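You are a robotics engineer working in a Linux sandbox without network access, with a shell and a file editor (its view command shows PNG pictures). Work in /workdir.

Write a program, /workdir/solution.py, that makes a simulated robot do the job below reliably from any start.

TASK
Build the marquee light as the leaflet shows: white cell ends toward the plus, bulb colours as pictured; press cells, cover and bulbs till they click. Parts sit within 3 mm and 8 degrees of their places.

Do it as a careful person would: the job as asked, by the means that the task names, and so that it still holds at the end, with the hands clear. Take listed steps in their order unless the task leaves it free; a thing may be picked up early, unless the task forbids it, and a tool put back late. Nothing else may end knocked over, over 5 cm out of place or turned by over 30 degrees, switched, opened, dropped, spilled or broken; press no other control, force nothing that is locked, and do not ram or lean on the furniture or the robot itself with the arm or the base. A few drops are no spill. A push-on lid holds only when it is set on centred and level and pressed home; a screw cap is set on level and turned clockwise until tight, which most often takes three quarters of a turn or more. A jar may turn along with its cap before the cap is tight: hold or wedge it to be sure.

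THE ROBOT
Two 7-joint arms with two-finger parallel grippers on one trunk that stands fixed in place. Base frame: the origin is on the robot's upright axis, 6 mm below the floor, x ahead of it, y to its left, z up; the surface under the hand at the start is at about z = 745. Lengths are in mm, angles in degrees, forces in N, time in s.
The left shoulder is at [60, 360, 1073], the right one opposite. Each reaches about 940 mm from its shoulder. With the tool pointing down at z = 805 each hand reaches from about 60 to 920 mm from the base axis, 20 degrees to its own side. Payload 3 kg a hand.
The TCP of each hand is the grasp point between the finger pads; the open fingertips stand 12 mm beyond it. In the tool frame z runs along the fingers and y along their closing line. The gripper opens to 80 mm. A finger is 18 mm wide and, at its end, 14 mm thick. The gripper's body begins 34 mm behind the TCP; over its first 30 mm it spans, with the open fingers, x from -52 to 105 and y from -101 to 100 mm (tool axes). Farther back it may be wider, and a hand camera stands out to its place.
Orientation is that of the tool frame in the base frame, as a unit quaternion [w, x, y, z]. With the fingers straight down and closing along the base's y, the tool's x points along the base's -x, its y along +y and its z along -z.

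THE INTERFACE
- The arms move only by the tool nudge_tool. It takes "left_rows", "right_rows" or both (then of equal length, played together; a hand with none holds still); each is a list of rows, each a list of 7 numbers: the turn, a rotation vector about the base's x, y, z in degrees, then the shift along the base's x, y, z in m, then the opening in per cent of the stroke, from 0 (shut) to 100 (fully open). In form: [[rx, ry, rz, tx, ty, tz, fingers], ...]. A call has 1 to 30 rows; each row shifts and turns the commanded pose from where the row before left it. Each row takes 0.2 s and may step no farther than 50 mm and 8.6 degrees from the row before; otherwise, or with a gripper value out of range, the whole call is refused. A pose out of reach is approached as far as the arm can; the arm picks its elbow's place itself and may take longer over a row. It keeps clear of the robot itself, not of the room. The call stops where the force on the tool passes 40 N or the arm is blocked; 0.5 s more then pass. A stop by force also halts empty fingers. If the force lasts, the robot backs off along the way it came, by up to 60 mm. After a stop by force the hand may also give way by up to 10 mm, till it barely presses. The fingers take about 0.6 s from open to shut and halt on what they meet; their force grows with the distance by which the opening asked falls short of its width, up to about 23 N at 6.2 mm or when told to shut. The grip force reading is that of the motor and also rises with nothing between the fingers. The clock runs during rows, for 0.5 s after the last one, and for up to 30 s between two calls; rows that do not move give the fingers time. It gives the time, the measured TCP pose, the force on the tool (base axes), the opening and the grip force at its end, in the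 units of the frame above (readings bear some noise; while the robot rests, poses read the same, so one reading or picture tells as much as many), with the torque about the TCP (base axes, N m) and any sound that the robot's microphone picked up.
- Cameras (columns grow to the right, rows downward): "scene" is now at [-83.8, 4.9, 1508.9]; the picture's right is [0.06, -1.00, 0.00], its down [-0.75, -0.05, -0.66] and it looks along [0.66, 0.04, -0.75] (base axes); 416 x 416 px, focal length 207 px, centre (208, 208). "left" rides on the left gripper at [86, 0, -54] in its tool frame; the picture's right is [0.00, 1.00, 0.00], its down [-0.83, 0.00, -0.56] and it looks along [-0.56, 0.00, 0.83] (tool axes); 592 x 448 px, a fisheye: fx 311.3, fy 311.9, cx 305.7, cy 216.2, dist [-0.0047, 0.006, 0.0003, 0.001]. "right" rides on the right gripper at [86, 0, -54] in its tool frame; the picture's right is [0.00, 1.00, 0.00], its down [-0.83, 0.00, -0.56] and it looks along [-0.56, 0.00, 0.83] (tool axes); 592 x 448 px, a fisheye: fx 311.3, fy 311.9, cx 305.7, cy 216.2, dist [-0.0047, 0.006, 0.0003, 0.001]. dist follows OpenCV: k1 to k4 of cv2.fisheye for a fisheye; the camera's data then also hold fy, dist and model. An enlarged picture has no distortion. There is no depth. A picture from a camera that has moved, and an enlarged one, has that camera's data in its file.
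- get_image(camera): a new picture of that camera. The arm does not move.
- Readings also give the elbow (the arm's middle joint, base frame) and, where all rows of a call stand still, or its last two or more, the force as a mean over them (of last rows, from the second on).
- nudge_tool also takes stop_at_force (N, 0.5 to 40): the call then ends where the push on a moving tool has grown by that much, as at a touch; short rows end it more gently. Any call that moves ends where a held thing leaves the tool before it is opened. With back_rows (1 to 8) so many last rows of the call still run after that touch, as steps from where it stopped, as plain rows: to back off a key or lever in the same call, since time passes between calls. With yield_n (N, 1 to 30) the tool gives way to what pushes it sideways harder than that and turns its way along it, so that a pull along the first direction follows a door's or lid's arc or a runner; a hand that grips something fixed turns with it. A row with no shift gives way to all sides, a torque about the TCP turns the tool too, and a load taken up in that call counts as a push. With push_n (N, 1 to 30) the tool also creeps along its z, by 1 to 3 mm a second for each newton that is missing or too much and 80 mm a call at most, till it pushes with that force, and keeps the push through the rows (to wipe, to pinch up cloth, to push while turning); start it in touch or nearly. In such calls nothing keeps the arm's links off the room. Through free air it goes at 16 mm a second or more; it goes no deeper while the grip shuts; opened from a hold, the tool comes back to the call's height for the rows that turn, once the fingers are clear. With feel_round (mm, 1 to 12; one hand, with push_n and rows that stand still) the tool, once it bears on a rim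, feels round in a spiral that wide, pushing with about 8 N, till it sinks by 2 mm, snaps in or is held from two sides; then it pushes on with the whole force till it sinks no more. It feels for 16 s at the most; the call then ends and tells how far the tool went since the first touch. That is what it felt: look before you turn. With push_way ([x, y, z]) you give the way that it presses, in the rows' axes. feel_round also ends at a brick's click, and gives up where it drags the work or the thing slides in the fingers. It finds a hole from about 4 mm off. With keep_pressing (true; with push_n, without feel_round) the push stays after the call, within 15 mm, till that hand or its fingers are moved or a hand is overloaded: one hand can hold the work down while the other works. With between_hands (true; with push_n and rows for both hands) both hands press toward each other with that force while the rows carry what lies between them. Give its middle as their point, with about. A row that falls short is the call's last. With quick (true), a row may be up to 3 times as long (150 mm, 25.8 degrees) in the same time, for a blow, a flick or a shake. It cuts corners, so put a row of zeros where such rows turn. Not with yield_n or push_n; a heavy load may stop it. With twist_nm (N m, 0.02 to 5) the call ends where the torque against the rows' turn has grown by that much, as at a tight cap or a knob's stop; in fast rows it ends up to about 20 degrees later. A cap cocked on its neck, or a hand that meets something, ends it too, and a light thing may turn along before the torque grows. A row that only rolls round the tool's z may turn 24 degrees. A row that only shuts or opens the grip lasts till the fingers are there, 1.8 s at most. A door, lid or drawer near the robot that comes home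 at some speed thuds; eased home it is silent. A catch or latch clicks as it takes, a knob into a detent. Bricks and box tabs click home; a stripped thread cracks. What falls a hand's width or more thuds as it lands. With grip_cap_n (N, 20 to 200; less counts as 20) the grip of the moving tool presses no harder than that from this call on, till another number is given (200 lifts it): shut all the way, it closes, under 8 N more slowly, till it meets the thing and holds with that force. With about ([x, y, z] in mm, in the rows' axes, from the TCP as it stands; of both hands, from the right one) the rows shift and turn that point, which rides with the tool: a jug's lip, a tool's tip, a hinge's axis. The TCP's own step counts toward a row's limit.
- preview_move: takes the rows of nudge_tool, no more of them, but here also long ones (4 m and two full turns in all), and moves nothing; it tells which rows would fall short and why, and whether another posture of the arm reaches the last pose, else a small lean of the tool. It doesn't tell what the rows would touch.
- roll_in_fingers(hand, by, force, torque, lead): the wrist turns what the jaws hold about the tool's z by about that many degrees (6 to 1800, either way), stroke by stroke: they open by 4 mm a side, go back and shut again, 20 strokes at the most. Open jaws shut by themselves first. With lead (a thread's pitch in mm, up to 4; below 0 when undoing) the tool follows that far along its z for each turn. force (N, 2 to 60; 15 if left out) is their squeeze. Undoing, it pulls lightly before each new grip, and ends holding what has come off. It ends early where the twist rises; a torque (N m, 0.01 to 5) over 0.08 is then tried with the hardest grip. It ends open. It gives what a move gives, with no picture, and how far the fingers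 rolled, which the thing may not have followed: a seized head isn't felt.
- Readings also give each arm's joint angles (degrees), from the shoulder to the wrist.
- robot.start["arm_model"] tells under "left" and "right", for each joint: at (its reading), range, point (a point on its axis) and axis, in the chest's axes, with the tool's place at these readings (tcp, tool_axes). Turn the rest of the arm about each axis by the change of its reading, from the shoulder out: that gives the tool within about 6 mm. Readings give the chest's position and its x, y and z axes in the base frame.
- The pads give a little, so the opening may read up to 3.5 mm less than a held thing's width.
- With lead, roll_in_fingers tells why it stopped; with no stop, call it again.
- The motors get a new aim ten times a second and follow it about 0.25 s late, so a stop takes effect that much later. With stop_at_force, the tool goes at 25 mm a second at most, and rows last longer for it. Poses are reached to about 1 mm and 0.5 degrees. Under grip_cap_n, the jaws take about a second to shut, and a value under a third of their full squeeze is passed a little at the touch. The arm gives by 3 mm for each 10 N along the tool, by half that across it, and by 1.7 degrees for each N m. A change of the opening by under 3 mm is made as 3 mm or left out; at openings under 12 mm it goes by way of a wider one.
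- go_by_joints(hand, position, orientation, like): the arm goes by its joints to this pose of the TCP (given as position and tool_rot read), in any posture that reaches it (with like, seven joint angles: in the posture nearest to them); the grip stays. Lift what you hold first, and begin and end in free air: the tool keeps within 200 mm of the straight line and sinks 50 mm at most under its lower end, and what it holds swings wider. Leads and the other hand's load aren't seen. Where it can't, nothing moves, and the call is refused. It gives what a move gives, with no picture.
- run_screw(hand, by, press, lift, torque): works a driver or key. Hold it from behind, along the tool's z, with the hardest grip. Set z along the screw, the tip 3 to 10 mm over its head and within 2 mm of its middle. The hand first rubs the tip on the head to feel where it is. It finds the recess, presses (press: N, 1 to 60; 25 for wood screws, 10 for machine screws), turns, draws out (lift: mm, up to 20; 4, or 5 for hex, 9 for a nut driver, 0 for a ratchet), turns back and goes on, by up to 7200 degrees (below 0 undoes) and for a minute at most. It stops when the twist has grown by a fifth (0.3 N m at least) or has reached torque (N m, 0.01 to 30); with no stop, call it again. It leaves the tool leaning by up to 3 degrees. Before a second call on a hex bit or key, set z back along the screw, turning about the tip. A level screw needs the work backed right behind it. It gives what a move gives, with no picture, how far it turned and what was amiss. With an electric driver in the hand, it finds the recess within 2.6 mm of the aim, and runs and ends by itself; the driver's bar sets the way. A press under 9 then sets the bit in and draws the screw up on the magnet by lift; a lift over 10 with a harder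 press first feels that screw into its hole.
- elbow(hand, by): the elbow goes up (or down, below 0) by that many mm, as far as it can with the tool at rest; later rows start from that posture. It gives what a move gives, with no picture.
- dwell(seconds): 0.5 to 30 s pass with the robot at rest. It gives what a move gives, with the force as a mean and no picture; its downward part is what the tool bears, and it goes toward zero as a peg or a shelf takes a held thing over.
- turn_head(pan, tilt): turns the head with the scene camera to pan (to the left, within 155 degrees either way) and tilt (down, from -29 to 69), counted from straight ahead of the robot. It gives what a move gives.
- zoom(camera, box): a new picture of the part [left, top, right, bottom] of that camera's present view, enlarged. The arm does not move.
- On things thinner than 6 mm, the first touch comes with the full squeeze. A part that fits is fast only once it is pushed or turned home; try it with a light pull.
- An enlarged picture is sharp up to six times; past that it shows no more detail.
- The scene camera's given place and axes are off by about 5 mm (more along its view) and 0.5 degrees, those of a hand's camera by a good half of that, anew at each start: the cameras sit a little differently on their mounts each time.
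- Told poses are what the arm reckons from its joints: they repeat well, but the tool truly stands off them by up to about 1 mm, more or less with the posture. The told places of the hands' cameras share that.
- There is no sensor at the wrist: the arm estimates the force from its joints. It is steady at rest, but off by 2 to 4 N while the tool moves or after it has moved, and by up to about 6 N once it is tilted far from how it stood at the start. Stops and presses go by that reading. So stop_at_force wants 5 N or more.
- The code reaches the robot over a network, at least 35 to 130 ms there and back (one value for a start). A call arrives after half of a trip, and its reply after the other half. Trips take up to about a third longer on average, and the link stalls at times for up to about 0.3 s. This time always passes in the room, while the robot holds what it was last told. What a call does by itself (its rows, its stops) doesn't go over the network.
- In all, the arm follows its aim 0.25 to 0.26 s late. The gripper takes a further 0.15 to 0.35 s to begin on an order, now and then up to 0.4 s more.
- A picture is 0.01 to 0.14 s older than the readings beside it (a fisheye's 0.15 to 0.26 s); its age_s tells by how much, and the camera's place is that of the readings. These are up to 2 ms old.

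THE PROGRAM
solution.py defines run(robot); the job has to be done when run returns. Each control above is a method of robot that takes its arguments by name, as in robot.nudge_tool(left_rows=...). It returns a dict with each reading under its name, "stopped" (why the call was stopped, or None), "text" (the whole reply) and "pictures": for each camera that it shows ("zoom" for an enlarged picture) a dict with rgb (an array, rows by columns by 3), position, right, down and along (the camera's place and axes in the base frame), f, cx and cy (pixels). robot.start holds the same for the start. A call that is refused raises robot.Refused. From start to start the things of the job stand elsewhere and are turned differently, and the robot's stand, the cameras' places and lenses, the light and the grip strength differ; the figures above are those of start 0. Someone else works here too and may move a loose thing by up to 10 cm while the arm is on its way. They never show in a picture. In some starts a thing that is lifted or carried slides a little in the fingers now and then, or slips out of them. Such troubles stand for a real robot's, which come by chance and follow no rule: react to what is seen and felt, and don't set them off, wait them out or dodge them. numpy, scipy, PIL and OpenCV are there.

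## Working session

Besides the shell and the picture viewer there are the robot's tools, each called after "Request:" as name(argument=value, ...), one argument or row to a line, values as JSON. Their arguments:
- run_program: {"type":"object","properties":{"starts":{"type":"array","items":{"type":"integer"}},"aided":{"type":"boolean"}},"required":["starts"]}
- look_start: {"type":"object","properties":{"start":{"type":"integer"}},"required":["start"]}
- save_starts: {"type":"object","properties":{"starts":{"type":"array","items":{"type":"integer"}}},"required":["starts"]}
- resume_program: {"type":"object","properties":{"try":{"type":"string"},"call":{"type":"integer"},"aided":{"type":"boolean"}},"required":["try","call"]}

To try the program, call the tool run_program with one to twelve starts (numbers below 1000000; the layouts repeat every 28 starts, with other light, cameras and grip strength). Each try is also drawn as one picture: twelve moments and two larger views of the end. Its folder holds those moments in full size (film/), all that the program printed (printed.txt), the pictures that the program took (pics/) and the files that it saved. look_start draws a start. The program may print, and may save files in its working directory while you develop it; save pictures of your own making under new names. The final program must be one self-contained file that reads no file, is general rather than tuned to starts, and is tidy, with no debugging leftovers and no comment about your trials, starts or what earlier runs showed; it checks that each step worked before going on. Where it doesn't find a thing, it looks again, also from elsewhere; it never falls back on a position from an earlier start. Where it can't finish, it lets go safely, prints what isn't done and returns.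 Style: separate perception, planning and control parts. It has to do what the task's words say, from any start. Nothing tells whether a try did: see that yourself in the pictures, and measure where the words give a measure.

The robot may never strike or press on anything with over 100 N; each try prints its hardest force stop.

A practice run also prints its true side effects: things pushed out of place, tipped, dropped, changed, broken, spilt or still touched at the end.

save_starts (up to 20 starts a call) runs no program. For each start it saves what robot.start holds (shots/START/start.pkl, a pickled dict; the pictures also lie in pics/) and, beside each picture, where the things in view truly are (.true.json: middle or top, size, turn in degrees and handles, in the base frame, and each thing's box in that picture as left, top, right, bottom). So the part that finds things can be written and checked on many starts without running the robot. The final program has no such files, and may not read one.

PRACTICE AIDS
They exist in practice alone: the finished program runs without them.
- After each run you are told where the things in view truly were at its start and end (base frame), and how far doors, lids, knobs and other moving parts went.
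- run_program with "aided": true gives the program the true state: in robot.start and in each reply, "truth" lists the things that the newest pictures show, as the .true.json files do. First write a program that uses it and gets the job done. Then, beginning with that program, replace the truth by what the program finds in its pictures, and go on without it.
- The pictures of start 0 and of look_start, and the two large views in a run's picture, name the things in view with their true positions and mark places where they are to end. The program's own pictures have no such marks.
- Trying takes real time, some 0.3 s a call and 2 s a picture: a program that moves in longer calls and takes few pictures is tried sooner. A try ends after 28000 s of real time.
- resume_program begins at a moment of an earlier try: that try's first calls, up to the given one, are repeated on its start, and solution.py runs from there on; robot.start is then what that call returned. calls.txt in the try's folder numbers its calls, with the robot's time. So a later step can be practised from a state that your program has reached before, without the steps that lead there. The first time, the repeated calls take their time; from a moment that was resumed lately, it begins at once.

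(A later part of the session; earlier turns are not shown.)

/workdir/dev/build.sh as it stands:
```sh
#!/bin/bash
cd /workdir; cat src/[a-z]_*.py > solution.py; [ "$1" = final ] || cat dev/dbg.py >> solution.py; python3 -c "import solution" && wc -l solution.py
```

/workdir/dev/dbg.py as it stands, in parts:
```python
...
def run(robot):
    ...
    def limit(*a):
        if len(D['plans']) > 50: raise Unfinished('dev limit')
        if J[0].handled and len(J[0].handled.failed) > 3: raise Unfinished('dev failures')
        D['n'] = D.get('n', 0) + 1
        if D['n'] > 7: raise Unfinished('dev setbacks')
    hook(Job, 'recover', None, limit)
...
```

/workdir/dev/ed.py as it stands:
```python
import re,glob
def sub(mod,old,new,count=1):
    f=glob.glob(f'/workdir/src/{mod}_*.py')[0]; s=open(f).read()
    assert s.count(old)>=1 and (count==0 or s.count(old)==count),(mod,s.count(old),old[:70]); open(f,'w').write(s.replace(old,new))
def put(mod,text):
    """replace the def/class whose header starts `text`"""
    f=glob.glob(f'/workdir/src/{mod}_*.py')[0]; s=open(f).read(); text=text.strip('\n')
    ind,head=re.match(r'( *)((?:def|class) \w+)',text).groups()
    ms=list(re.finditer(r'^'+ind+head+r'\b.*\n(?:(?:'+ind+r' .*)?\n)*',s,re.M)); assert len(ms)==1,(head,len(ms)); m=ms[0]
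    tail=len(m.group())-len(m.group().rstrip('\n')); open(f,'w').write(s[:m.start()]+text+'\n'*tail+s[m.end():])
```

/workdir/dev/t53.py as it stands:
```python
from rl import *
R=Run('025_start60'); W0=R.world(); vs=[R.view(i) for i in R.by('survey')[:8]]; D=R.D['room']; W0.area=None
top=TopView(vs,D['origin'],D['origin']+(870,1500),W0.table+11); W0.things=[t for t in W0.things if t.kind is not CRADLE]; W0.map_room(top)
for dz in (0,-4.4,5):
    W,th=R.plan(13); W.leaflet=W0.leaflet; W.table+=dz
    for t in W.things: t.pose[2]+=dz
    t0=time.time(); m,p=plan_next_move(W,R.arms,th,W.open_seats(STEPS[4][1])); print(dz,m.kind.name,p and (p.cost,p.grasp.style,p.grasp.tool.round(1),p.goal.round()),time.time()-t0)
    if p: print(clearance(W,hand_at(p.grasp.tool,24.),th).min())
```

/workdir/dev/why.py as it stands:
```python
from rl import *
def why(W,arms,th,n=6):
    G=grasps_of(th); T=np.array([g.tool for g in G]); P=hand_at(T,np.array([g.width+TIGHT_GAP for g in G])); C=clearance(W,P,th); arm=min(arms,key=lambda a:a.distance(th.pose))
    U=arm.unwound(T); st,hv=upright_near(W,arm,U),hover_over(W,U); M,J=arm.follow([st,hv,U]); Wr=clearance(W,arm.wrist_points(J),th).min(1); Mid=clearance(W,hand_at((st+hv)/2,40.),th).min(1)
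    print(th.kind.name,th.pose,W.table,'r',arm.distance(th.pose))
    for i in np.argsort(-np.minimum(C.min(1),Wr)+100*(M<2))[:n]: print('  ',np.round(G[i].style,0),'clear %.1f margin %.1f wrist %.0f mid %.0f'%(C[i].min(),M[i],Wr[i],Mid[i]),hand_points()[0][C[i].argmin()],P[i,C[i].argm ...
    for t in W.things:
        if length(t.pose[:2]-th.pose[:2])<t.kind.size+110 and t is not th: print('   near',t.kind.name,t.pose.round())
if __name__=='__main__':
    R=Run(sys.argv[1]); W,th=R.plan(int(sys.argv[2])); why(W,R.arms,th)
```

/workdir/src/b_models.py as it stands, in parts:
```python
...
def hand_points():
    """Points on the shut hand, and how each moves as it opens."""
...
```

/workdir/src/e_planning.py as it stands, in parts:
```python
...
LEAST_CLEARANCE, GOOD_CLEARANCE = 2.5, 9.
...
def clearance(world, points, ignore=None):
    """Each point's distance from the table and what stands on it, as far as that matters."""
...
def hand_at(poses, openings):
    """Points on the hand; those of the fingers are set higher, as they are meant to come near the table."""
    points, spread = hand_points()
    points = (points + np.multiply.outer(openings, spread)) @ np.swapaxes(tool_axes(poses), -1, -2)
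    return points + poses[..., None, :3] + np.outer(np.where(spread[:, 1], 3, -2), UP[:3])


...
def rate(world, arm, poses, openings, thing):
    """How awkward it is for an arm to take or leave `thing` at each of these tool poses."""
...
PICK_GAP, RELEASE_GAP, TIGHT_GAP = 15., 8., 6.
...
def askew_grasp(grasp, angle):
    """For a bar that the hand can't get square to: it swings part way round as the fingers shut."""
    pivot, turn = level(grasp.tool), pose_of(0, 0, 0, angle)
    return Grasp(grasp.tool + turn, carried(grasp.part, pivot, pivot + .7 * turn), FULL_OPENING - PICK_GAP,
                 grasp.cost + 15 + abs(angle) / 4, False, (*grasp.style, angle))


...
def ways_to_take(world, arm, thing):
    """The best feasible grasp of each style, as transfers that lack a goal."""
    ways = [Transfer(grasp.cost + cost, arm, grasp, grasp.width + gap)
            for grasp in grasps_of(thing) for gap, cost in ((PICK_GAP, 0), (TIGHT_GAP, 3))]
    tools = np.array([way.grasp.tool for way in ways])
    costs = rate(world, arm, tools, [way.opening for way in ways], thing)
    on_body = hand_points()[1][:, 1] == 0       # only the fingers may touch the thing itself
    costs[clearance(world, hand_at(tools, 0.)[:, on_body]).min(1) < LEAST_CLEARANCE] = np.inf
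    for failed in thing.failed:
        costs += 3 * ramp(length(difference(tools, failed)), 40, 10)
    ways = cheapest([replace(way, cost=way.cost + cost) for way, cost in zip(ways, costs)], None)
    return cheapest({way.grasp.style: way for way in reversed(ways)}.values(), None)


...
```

Request:
run_program(
  starts=[11,18],
  aided=true,
)

```text
start 11: the program ran to its end; ended at 297 s after 147 calls; force stops 0; side effects: none; picture: runs/028_start11/film.png
truly, at the start (base frame, mm): marquee board middle [649.0, 127.0, 761.0], turned -92.0 degrees; gold numeral one middle [590.0, 587.0, 752.0], turned 142.0 degrees; gold numeral five middle [733.0, 378.0, 752.0], turned 76.0 degrees; pink globe bulb middle [853.0, -28.0, 756.0], turned -161.0 degrees; yellow globe bulb middle [745.0, -356.0, 756.0], turned 65.0 degrees; teal globe bulb middle [592.0, -59.0, 756.0], turned -154.0 degrees; pink globe bulb middle [670.0, -396.0, 756.0], turned -129.0 degrees; yellow globe bulb middle [845.0, 72.0, 755.0], turned -90.0 degrees; teal globe bulb middle [481.0, -116.0, 756.0], turned -28.0 degrees; pink globe bulb middle [802.0, -64.0, 756.0], turned -31.0 degrees; yellow globe bulb middle [695.0, -58.0, 756.0], turned 13.0 degrees; teal globe bulb middle [657.0, -331.0, 756.0], turned 139.0 degrees; pink globe bulb middle [535.0, -219.0, 756.0], turned 167.0 degrees; yellow globe bulb middle [490.0, -4.0, 756.0], turned -47.0 degrees; teal globe bulb middle [845.0, 136.0, 756.0], turned -46.0 degrees; light cell middle [519.0, -118.0, 753.0], turned 81.0 degrees
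truly, at the end (base frame, mm): marquee board middle [649.0, 127.0, 761.0], turned -92.0 degrees; gold numeral one middle [501.0, -274.0, 752.0], turned -86.0 degrees; gold numeral five middle [733.0, 378.0, 752.0], turned 76.0 degrees; pink globe bulb middle [853.0, -28.0, 756.0], turned -161.0 degrees; yellow globe bulb middle [745.0, -356.0, 756.0], turned 65.0 degrees; teal globe bulb middle [592.0, -59.0, 756.0], turned -154.0 degrees; pink globe bulb middle [670.0, -396.0, 756.0], turned -129.0 degrees; yellow globe bulb middle [845.0, 72.0, 755.0], turned -90.0 degrees; teal globe bulb middle [481.0, -116.0, 756.0], turned -28.0 degrees; pink globe bulb middle [802.0, -64.0, 756.0], turned -31.0 degrees; yellow globe bulb middle [695.0, -58.0, 756.0], turned 13.0 degrees; teal globe bulb middle [657.0, -331.0, 756.0], turned 139.0 degrees; pink globe bulb middle [534.0, -221.0, 755.0], turned -161.0 degrees; yellow globe bulb middle [490.0, -4.0, 756.0], turned -47.0 degrees; teal globe bulb middle [845.0, 136.0, 756.0], turned -46.0 degrees; light cell middle [519.0, -118.0, 753.0], turned 81.0 degrees

start 18: the program ran to its end; ended at 250 s after 128 calls; force stops 0; side effects: none; picture: runs/028_start18/film.png
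truly, at the start (base frame, mm): marquee board middle [738.0, 182.0, 763.0], turned -96.0 degrees; gold numeral one middle [551.0, 578.0, 754.0], turned 103.0 degrees; gold numeral five middle [666.0, 421.0, 754.0], turned -82.0 degrees; pink globe bulb middle [824.0, -136.0, 758.0], turned -170.0 degrees; yellow globe bulb middle [584.0, 239.0, 758.0], turned 3.0 degrees; teal globe bulb middle [524.0, 192.0, 757.0], turned 79.0 degrees; pink globe bulb middle [496.0, -144.0, 757.0], turned -76.0 degrees; yellow globe bulb middle [834.0, -264.0, 757.0], turned -89.0 degrees; teal globe bulb middle [743.0, -224.0, 758.0], turned 123.0 degrees; pink globe bulb middle [517.0, 45.0, 757.0], turned 76.0 degrees; yellow globe bulb middle [846.0, -32.0, 757.0], turned 8.0 degrees; teal globe bulb middle [662.0, -271.0, 758.0], turned -162.0 degrees; pink globe bulb middle [847.0, -79.0, 757.0], turned 122.0 degrees; yellow globe bulb middle [480.0, -24.0, 758.0], turned -85.0 degrees; teal globe bulb middle [571.0, 171.0, 758.0], turned -92.0 degrees; light cell middle [610.0, -291.0, 755.0], turned 63.0 degrees
truly, at the end (base frame, mm): marquee board middle [738.0, 182.0, 763.0], turned -96.0 degrees; gold numeral one middle [486.0, 451.0, 754.0], turned 129.0 degrees; gold numeral five middle [666.0, 421.0, 754.0], turned -82.0 degrees; pink globe bulb middle [824.0, -136.0, 758.0], turned -170.0 degrees; yellow globe bulb middle [584.0, 239.0, 758.0], turned 3.0 degrees; teal globe bulb middle [524.0, 192.0, 757.0], turned 79.0 degrees; pink globe bulb middle [470.0, -142.0, 757.0], turned 38.0 degrees; yellow globe bulb middle [834.0, -264.0, 757.0], turned -89.0 degrees; teal globe bulb middle [743.0, -224.0, 758.0], turned 123.0 degrees; pink globe bulb middle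 [517.0, 45.0, 757.0], turned 76.0 degrees; yellow globe bulb middle [846.0, -32.0, 757.0], turned 8.0 degrees; teal globe bulb middle [662.0, -271.0, 758.0], turned -162.0 degrees; pink globe bulb middle [847.0, -79.0, 757.0], turned 122.0 degrees; yellow globe bulb middle [480.0, -24.0, 758.0], turned -85.0 degrees; teal globe bulb middle [571.0, 171.0, 758.0], turned -92.0 degrees; light cell middle [610.0, -291.0, 755.0], turned 63.0 degrees
```

```bash
cd /workdir; for d in runs/028*; do echo == $d; grep -v '^CAL' $d/log.txt | cut -c1-190; done
```

```text
== runs/028_start11
SURVEY 59.6 {}
    board v16 [-0.1 0.0 -0.2 0.0] 0.99 z745.2
PLAN 0 99.1 cover [522.5 -327.9 745.3 -0.4 0.0 -0.0] right c=85.5 r=466 [0.0 0.0 10.0 0.0 50.0 5.5 1.0 40.0] -> [500.9 -283.9 764.9 -8.0 50.0 0.0] table
    hover v18 [-0.9 -0.4 -0.5 0.0 0.0 -0.0] 0.99
width 28.9
ERR [  -4.7    0.1   -0.9 -168.0    0.3    0.3]
PLAN 1 148.5 numeral one [581.5 593.7 745.6 142.2 -0.0 -0.0] left c=84.2 r=569 [0.0 4.0 7.0 -90.0 36.0 5.5 1.0 -40.0] -> [524.8 301.4 762.4 -2.0 36.0 -0.0] table
    hover v21 [0.3 -0.1 -0.1 0.0 -0.0 0.0] 0.96
    ! 158.3 None  the force on the tool changed by as much as  [580.1 591.2 768.4] [0.5 1.0 2.0] 80.0
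Trying again stopped in row 12 (left hand): the force on the tool changed by as much as was asked; the commanded pose now lies on the row's line, as far along as the tool got
PLAN 2 170.1 cover [494.3 -282.9 745.0 171.7 -0.0 0.0] left c=78.3 r=777 [0.0 0.0 10.0 180.0 -24.0 5.5 1.0 -20.0] -> [526.5 302.1 765.1 174.0 -24.0 -0.0] table
    hover v23 [-0.2 0.7 0.4 -0.2 0.0 0.0] 0.82
width 28.5
ERR [ -1.7  -0.2  -1.0 173.2   0.3   0.3]
PLAN 3 232.7 numeral one [581.7 593.8 745.7 142.0 -0.0 -0.0] left c=83.4 r=567 [0.0 4.0 7.0 90.0 -24.0 5.5 1.0 40.0] -> [503.8 -283.9 762.1 2.0 -24.0 0.0] table
    hover v26 [-1.0 -0.6 0.9 -0.2 0.0 -0.0] 0.89
width 35.2
ERR [ 3.0 -1.6 -1.1 13.6  0.2 -0.2]
Stopping: test
END sim 297 real 257 cpu 28
== runs/028_start18
SURVEY 61.2 {}
    board v16 [-0.2 -0.1 0.3 -0.1] 0.99 z748.3
PLAN 0 100.0 cover [559.3 -194.0 748.2 91.2 0.0 0.0] right c=85.0 r=525 [0.0 0.0 10.0 180.0 50.0 5.5 1.0 40.0] -> [505.1 327.3 767.6 -128.0 50.0 -0.0] table
    hover v18 [0.9 -1.1 0.4 -0.1 -0.0 0.0] 0.99
width 28.8
ERR [ 6.4  9.2 -0.7 12.9 -0.1  0.0]
PLAN 1 166.1 numeral one [548.0 590.2 748.3 103.1 -0.0 -0.0] left c=84.3 r=536 [0.0 4.0 7.0 -90.0 36.0 5.5 1.0 40.0] -> [505.1 446.4 765.1 62.0 36.0 0.0] table
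    hover v21 [0.1 -0.2 0.2 -0.0 0.0 0.0] 0.97
width 35.3
ERR [-2.6 -2.7  0.1 12.9 -0.1 -0.2]
PLAN 2 206.2 cover [514.4 338.6 748.1 52.6 0.0 -0.0] left c=77.9 r=454 [0.0 0.0 10.0 180.0 -24.0 5.5 1.0 20.0] -> [506.0 268.0 767.8 -134.0 -24.0 -0.0] table
    hover v24 [-0.2 -0.8 0.6 -0.1 0.0 0.0] 0.75
width 28.3
ERR [ 1.4  2.7 -0.6  7.0  0.0 -0.0]
Traceback (most recent call last):
  File "solution.py", line 2065, in run
    try: _run(robot)
         ~~~~^^^^^^^
  File "solution.py", line 2004, in run
    job.fill(kind, seats)
    ~~~~~~~~^^^^^^^^^^^^^
  File "solution.py", line 2077, in _askew
    self.take(thing, [])
    ~~~~~~~~~^^^^^^^^^^^
  File "solution.py", line 1812, in take
    self.handled, transfer = plan_next_move(self.world, self.arms, thing, seats)
                             ~~~~~~~~~~~~~~^^^^^^^^^^^^^^^^^^^^^^^^^^^^^^^^^^^^^
  File "solution.py", line 1432, in plan_next_move
    transfer = plan_transfer(world.with_daring(daring), arms, mover, seats if mover is thing else [])
  File "solution.py", line 2024, in new
    if after: after(r, *a, **k)
              ~~~~~^^^^^^^^^^^^
  File "solution.py", line 2038, in planned
    D['plans'].append((snap(w), w.things.index(th)))
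                                ~~~~~~~~~~~~~~^^^^
ValueError: Thing(kind=Kind(name='numeral one', count=1, patches=[('gold', array([[-18.0, -83.0],
       [ 18.0, -83.0],
       [ 18.0,  83.0],
       [-18.0,  83.0],
       [-40.0,  64.0],
       [-40.0,  41.0],
       [-18.0,  49.0]]), [array([[ 7.0, 65.0],
       [ 6.8, 66.8],
       [ 6.1, 68.5],
       [ 4.9, 69.9],
       [ 3.5, 71.1],
       [ 1.8, 71.8],
       [ 0.0, 72.0],
       [-1.8, 71.8],
       [-3.5, 71.1],
       [-4.9, 69.9],
       [-6.1, 68.5],
       [-6.8, 66.8],
       [-7.0, 65.0],
       [-6.8, 63.2],
       [-6.1, 61.5],
       [-4.9, 60.1],
       [-3.5, 58.9],
       [-1.8, 58.2],
       [-0.0, 58.0],
       [ 1.8, 58.2],
       [ 3.5, 58.9],
       [ 4.9, 60.1],
       [ 6.1, 61.5],
       [ 6.8, 63.2],
       [ 7.0, 65.0]]), array([[ 7.0, 22.0],
       [ 6.8, 23.8],
       [ 6.1, 25.5],
       [ 4.9, 26.9],
       [ 3.5, 28.1],
       [ 1.8, 28.8],
       [ 0.0, 29.0],
       [-1.8, 28.8],
       [-3.5, 28.1],
       [-4.9, 26.9],
       [-6.1, 25.5],
       [-6.8, 23.8],
       [-7.0, 22.0],
       [-6.8, 20.2],
       [-6.1, 18.5],
       [-4.9, 17.1],
       [-3.5, 15.9],
       [-1.8, 15.2],
       [-0.0, 15.0],
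       [ 1.8, 15.2],
       [ 3.5, 15.9],
       [ 4.9, 17.1],
       [ 6.1, 18.5],
       [ 6.8, 20.2],
       [ 7.0, 22.0]]), array([[  7.0, -22.0],
       [  6.8, -20.2],
       [  6.1, -18.5],
       [  4.9, -17.1],
       [  3.5, -15.9],
       [  1.8, -15.2],
       [  0.0, -15.0],
       [ -1.8, -15.2],
       [ -3.5, -15.9],
       [ -4.9, -17.1],
       [ -6.1, -18.5],
       [ -6.8, -20.2],
       [ -7.0, -22.0],
       [ -6.8, -23.8],
       [ -6.1, -25.5],
       [ -4.9, -26.9],
       [ -3.5, -28.1],
       [ -1.8, -28.8],
       [ -0.0, -29.0],
       [  1.8, -28.8],
       [  3.5, -28.1],
       [  4.9, -26.9],
       [  6.1, -25.5],
       [  6.8, -23.8],
       [  7.0, -22.0]]), array([[  7.0, -65.0],
       [  6.8, -63.2],
       [  6.1, -61.5],
       [  4.9, -60.1],
       [  3.5, -58.9],
       [  1.8, -58.2],
       [  0.0, -58.0],
       [ -1.8, -58.2],
       [ -3.5, -58.9],
       [ -4.9, -60.1],
       [ -6.1, -61.5],
       [ -6.8, -63.2],
       [ -7.0, -65.0],
       [ -6.8, -66.8],
       [ -6.1, -68.5],
       [ -4.9, -69.9],
       [ -3.5, -71.1],
       [ -1.8, -71.8],
       [ -0.0, -72.0],
       [  1.8, -71.8],
       [  3.5, -71.1],
       [  4.9, -69.9],
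       [  6.1, -68.5],
       [  6.8, -66.8],
       [  7.0, -65.0]])])], top=8, edges=[<<run_path>.Prism object at 0x7fadf645d950>, <<run_path>.Rims object at 0x7fadf645da90>], blocks=array([[-14.5, -78.0,   5.5,   5.5,  12.0,   5.5,  
       [ -7.5, -78.0,   5.5,   5.5,  12.0,   5.5,   0.0],
       [ -0.5, -78.0,   5.5,   5.5,  12.0,   5.5,   0.0],
       [  6.5, -78.0,   5.5,   5.5,  12.0,   5.5,   0.0],
       [ 13.5, -78.0,   5.5,   5.5,  12.0,   5.5,   0.0],
       [ 13.0, -80.5,   5.5,   5.5,  12.0,   5.5,   0.0],
       [ 13.0, -73.5,   5.5,   5.5,  12.0,   5.5,   0.0],
       [ 13.0, -66.5,   5.5,   5.5,  12.0,   5.5,   0.0],
       [ 13.0, -59.5,   5.5,   5.5,  12.0,   5.5,   0.0],
       [ 13.0, -52.5,   5.5,   5.5,  12.0,   5.5,   0.0],
       [ 13.0, -45.5,   5.5,   5.5,  12.0,   5.5,   0.0],
       [ 13.0, -38.5,   5.5,   5.5,  12.0,   5.5,   0.0],
       [ 13.0, -31.5,   5.5,   5.5,  12.0,   5.5,   0.0],
       [ 13.0, -24.5,   5.5,   5.5,  12.0,   5.5,   0.0],
       [ 13.0, -17.5,   5.5,   5.5,  12.0,   5.5,   0.0],
       [ 13.0, -10.5,   5.5,   5.5,  12.0,   5.5,   0.0],
       [ 13.0,  -3.5,   5.5,   5.5,  12.0,   5.5,   0.0],
       [ 13.0,   3.5,   5.5,   5.5,  12.0,   5.5,   0.0],
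       [ 13.0,  10.5,   5.5,   5.5,  12.0,   5.5,   0.0],
       [ 13.0,  17.5,   5.5,   5.5,  12.0,   5.5,   0.0],
       [ 13.0,  24.5,   5.5,   5.5,  12.0,   5.5,   0.0],
       [ 13.0,  31.5,   5.5,   5.5,  12.0,   5.5,   0.0],
       [ 13.0,  38.5,   5.5,   5.5,  12.0,   5.5,   0.0],
       [ 13.0,  45.5,   5.5,   5.5,  12.0,   5.5,   0.0],
       [ 13.0,  52.5,   5.5,   5.5,  12.0,   5.5,   0.0],
       [ 13.0,  59.5,   5.5,   5.5,  12.0,   5.5,   0.0],
       [ 13.0,  66.5,   5.5,   5.5,  12.0,   5.5,   0.0],
       [ 13.0,  73.5,   5.5,   5.5,  12.0,   5.5,   0.0],
       [ 13.0,  80.5,   5.5,   5.5,  12.0,   5.5,   0.0],
       [ 13.5,  78.0,   5.5,   5.5,  12.0,   5.5,   0.0],
       [  6.5,  78.0,   5.5,   5.5,  12.0,   5.5,   0.0],
       [ -0.5,  78.0,   5.5,   5.5,  12.0,   5.5,   0.0],
       [ -7.5,  78.0,   5.5,   5.5,  12.0,   5.5,   0.0],
       [-14.5,  78.0,   5.5,   5.5,  12.0,   5.5,   0.0],
       [-17.4,  76.9,   5.5,   5.5,  12.0,   5.5,   0.0],
       [-22.7,  72.4,   5.5,   5.5,  12.0,   5.5,   0.0],
       [-28.0,  67.8,   5.5,   5.5,  12.0,   5.5,   0.0],
       [-33.3,  63.2,   5.5,   5.5,  12.0,   5.5,   0.0],
       [-35.0,  61.6,   5.5,   5.5,  12.0,   5.5,   0.0],
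       [-35.0,  54.6,   5.5,   5.5,  12.0,   5.5,   0.0],
       [-35.0,  47.6,   5.5,   5.5,  12.0,   5.5,   0.0],
       [-41.3,  45.8,   5.5,   5.5,  12.0,   5.5,   0.0],
       [-34.7,  48.2,   5.5,   5.5,  12.0,   5.5,   0.0],
       [-28.1,  50.6,   5.5,   5.5,  12.0,   5.5,   0.0],
       [-21.6,  53.0,   5.5,   5.5,  12.0,   5.5,   0.0],
       [-13.0,  44.0,   5.5,   5.5,  12.0,   5.5,   0.0],
       [-13.0,  37.0,   5.5,   5.5,  12.0,   5.5,   0.0],
       [-13.0,  30.0,   5.5,   5.5,  12.0,   5.5,   0.0],
       [-13.0,  23.0,   5.5,   5.5,  12.0,   5.5,   0.0],
       [-13.0,  16.0,   5.5,   5.5,  12.0,   5.5,   0.0],
       [-13.0,   9.0,   5.5,   5.5,  12.0,   5.5,   0.0],
       [-13.0,   2.0,   5.5,   5.5,  12.0,   5.5,   0.0],
       [-13.0,  -5.0,   5.5,   5.5,  12.0,   5.5,   0.0],
       [-13.0, -12.0,   5.5,   5.5,  12.0,   5.5,   0.0],
       [-13.0, -19.0,   5.5,   5.5,  12.0,   5.5,   0.0],
       [-13.0, -26.0,   5.5,   5.5,  12.0,   5.5,   0.0],
       [-13.0, -33.0,   5.5,   5.5,  12.0,   5.5,   0.0],
       [-13.0, -40.0,   5.5,   5.5,  12.0,   5.5,   0.0],
       [-13.0, -47.0,   5.5,   5.5,  12.0,   5.5,   0.0],
       [-13.0, -54.0,   5.5,   5.5,  12.0,   5.5,   0.0],
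       [-13.0, -61.0,   5.5,   5.5,  12.0,   5.5,   0.0],
       [-13.0, -68.0,   5.5,   5.5,  12.0,   5.5,   0.0],
       [-13.0, -75.0,   5.5,   5.5,  12.0,   5.5,   0.0],
       [-13.0, -82.0,   5.5,   5.5,  12.0,   5.5,   0.0],
       [  0.0,  65.0,  18.0,  18.0,  12.0,  18.0,   0.0],
       [  0.0,  22.0,  18.0,  18.0,  12.0,  18.0,   0.0],
       [  0.0, -22.0,  18.0,  18.0,  12.0,  18.0,   0.0],
       [  0.0, -65.0,  18.0,  18.0,  12.0,  18.0,   0.0]]), rest=0.0, symmetry=360, depth=14.0, catch=0.0), pose=array([505.4, 446.2, 748.4, 153.2,  -0.0,  -0.0]), seat=None, home=False, fai
END sim 249 real 226 cpu 29
```

```bash
cd /workdir/dev; python - <<'E'
from ed import *
sub('e','it swings part way round as the fingers shut','it swings round as the fingers shut')
sub('e','pivot + .7 * turn','pivot + turn')
sub('e','''    costs = rate(world, arm, tools, [way.opening for way in ways], thing)
    on_body = hand_points()[1][:, 1] == 0       # only the fingers may touch the thing itself
    costs[clearance(world, hand_at(tools, 0.)[:, on_body]).min(1) < LEAST_CLEARANCE] = np.inf
''','''    openings = np.array([way.opening for way in ways])
    costs = rate(world, arm, tools, openings, thing)
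    least = np.where(hand_points()[1][:, 1], -1, LEAST_CLEARANCE)       # only the fingers may graze the thing itself
    costs[(clearance(world, hand_at(tools, openings + TIGHT_GAP)) < least).any(1)] = np.inf
''')
E
cat t37.py; python t37.py 025_start56 025_start58 025_start69 025_start78 025_start81 024_start17 023_start30 2>&1 | cut -c1-200 | tail -40
```

```text
from why import *
for name in sys.argv[1:]:
  R=Run(name); W0=R.world(); L=[l for l in open(R.dir+'/log.txt') if l.startswith('PLAN')]; T=0
  for n in range(len(R.D['plans'])):
    W,th=R.plan(n); W.lean=LEAFLET_LEAN*unit(W.lean); seats=W.open_seats(dict(STEPS)[th.kind]); t0=time.time()
    p=plan_transfer(W,R.arms,th,seats); T=max(T,time.time()-t0); m=re.search(r'c=([\d.]+)',L[n]); c=float(m.group(1)) if m else np.inf; c2=p.cost if p else np.inf
    if abs(min(c,999)-min(c2,999))>1.5: print(name,n,th.kind.name,c,'->',round(c2,1),p and np.round(p.grasp.style,1), 'DARING' in L[n])
  print(name,'max t %.1f'%T)
025_start56 max t 3.2
025_start58 max t 3.5
025_start69 max t 4.7
025_start78 max t 3.0
025_start81 max t 3.7
024_start17 max t 4.7
023_start30 max t 3.6
```

```bash
cd /workdir/dev; sed -i "s/len(J\[0\].handled.failed) > 3/len(J[0].handled.failed) > 6/; s/D\['n'\] > 7/D['n'] > 14/; s/len(D\['plans'\]) > 50/len(D['plans']) > 80/" dbg.py; python t53.py | cut -c1-120; ./build.sh
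```

```text
0 pink bulb (np.float64(35.5995648651709), (20, 0, -5.8, 24, 53, 5.5, False), array([943.8, 377.1, 761.8, 215. ,  53. , 
-2.036039352416992
-4.4 pink bulb (np.float64(36.84433476013238), (20, 0, -5.8, 24, 53, 5.5, False), array([943.8, 377.1, 757.4, 215. ,  53
-2.036039352416992
5 pink bulb (np.float64(29.673123814604892), (20, 0, -5.8, 24, 50, 5.5, False), array([944.3, 377.5, 767. , 215. ,  50. 
-4.129517078399658
2068 solution.py
```

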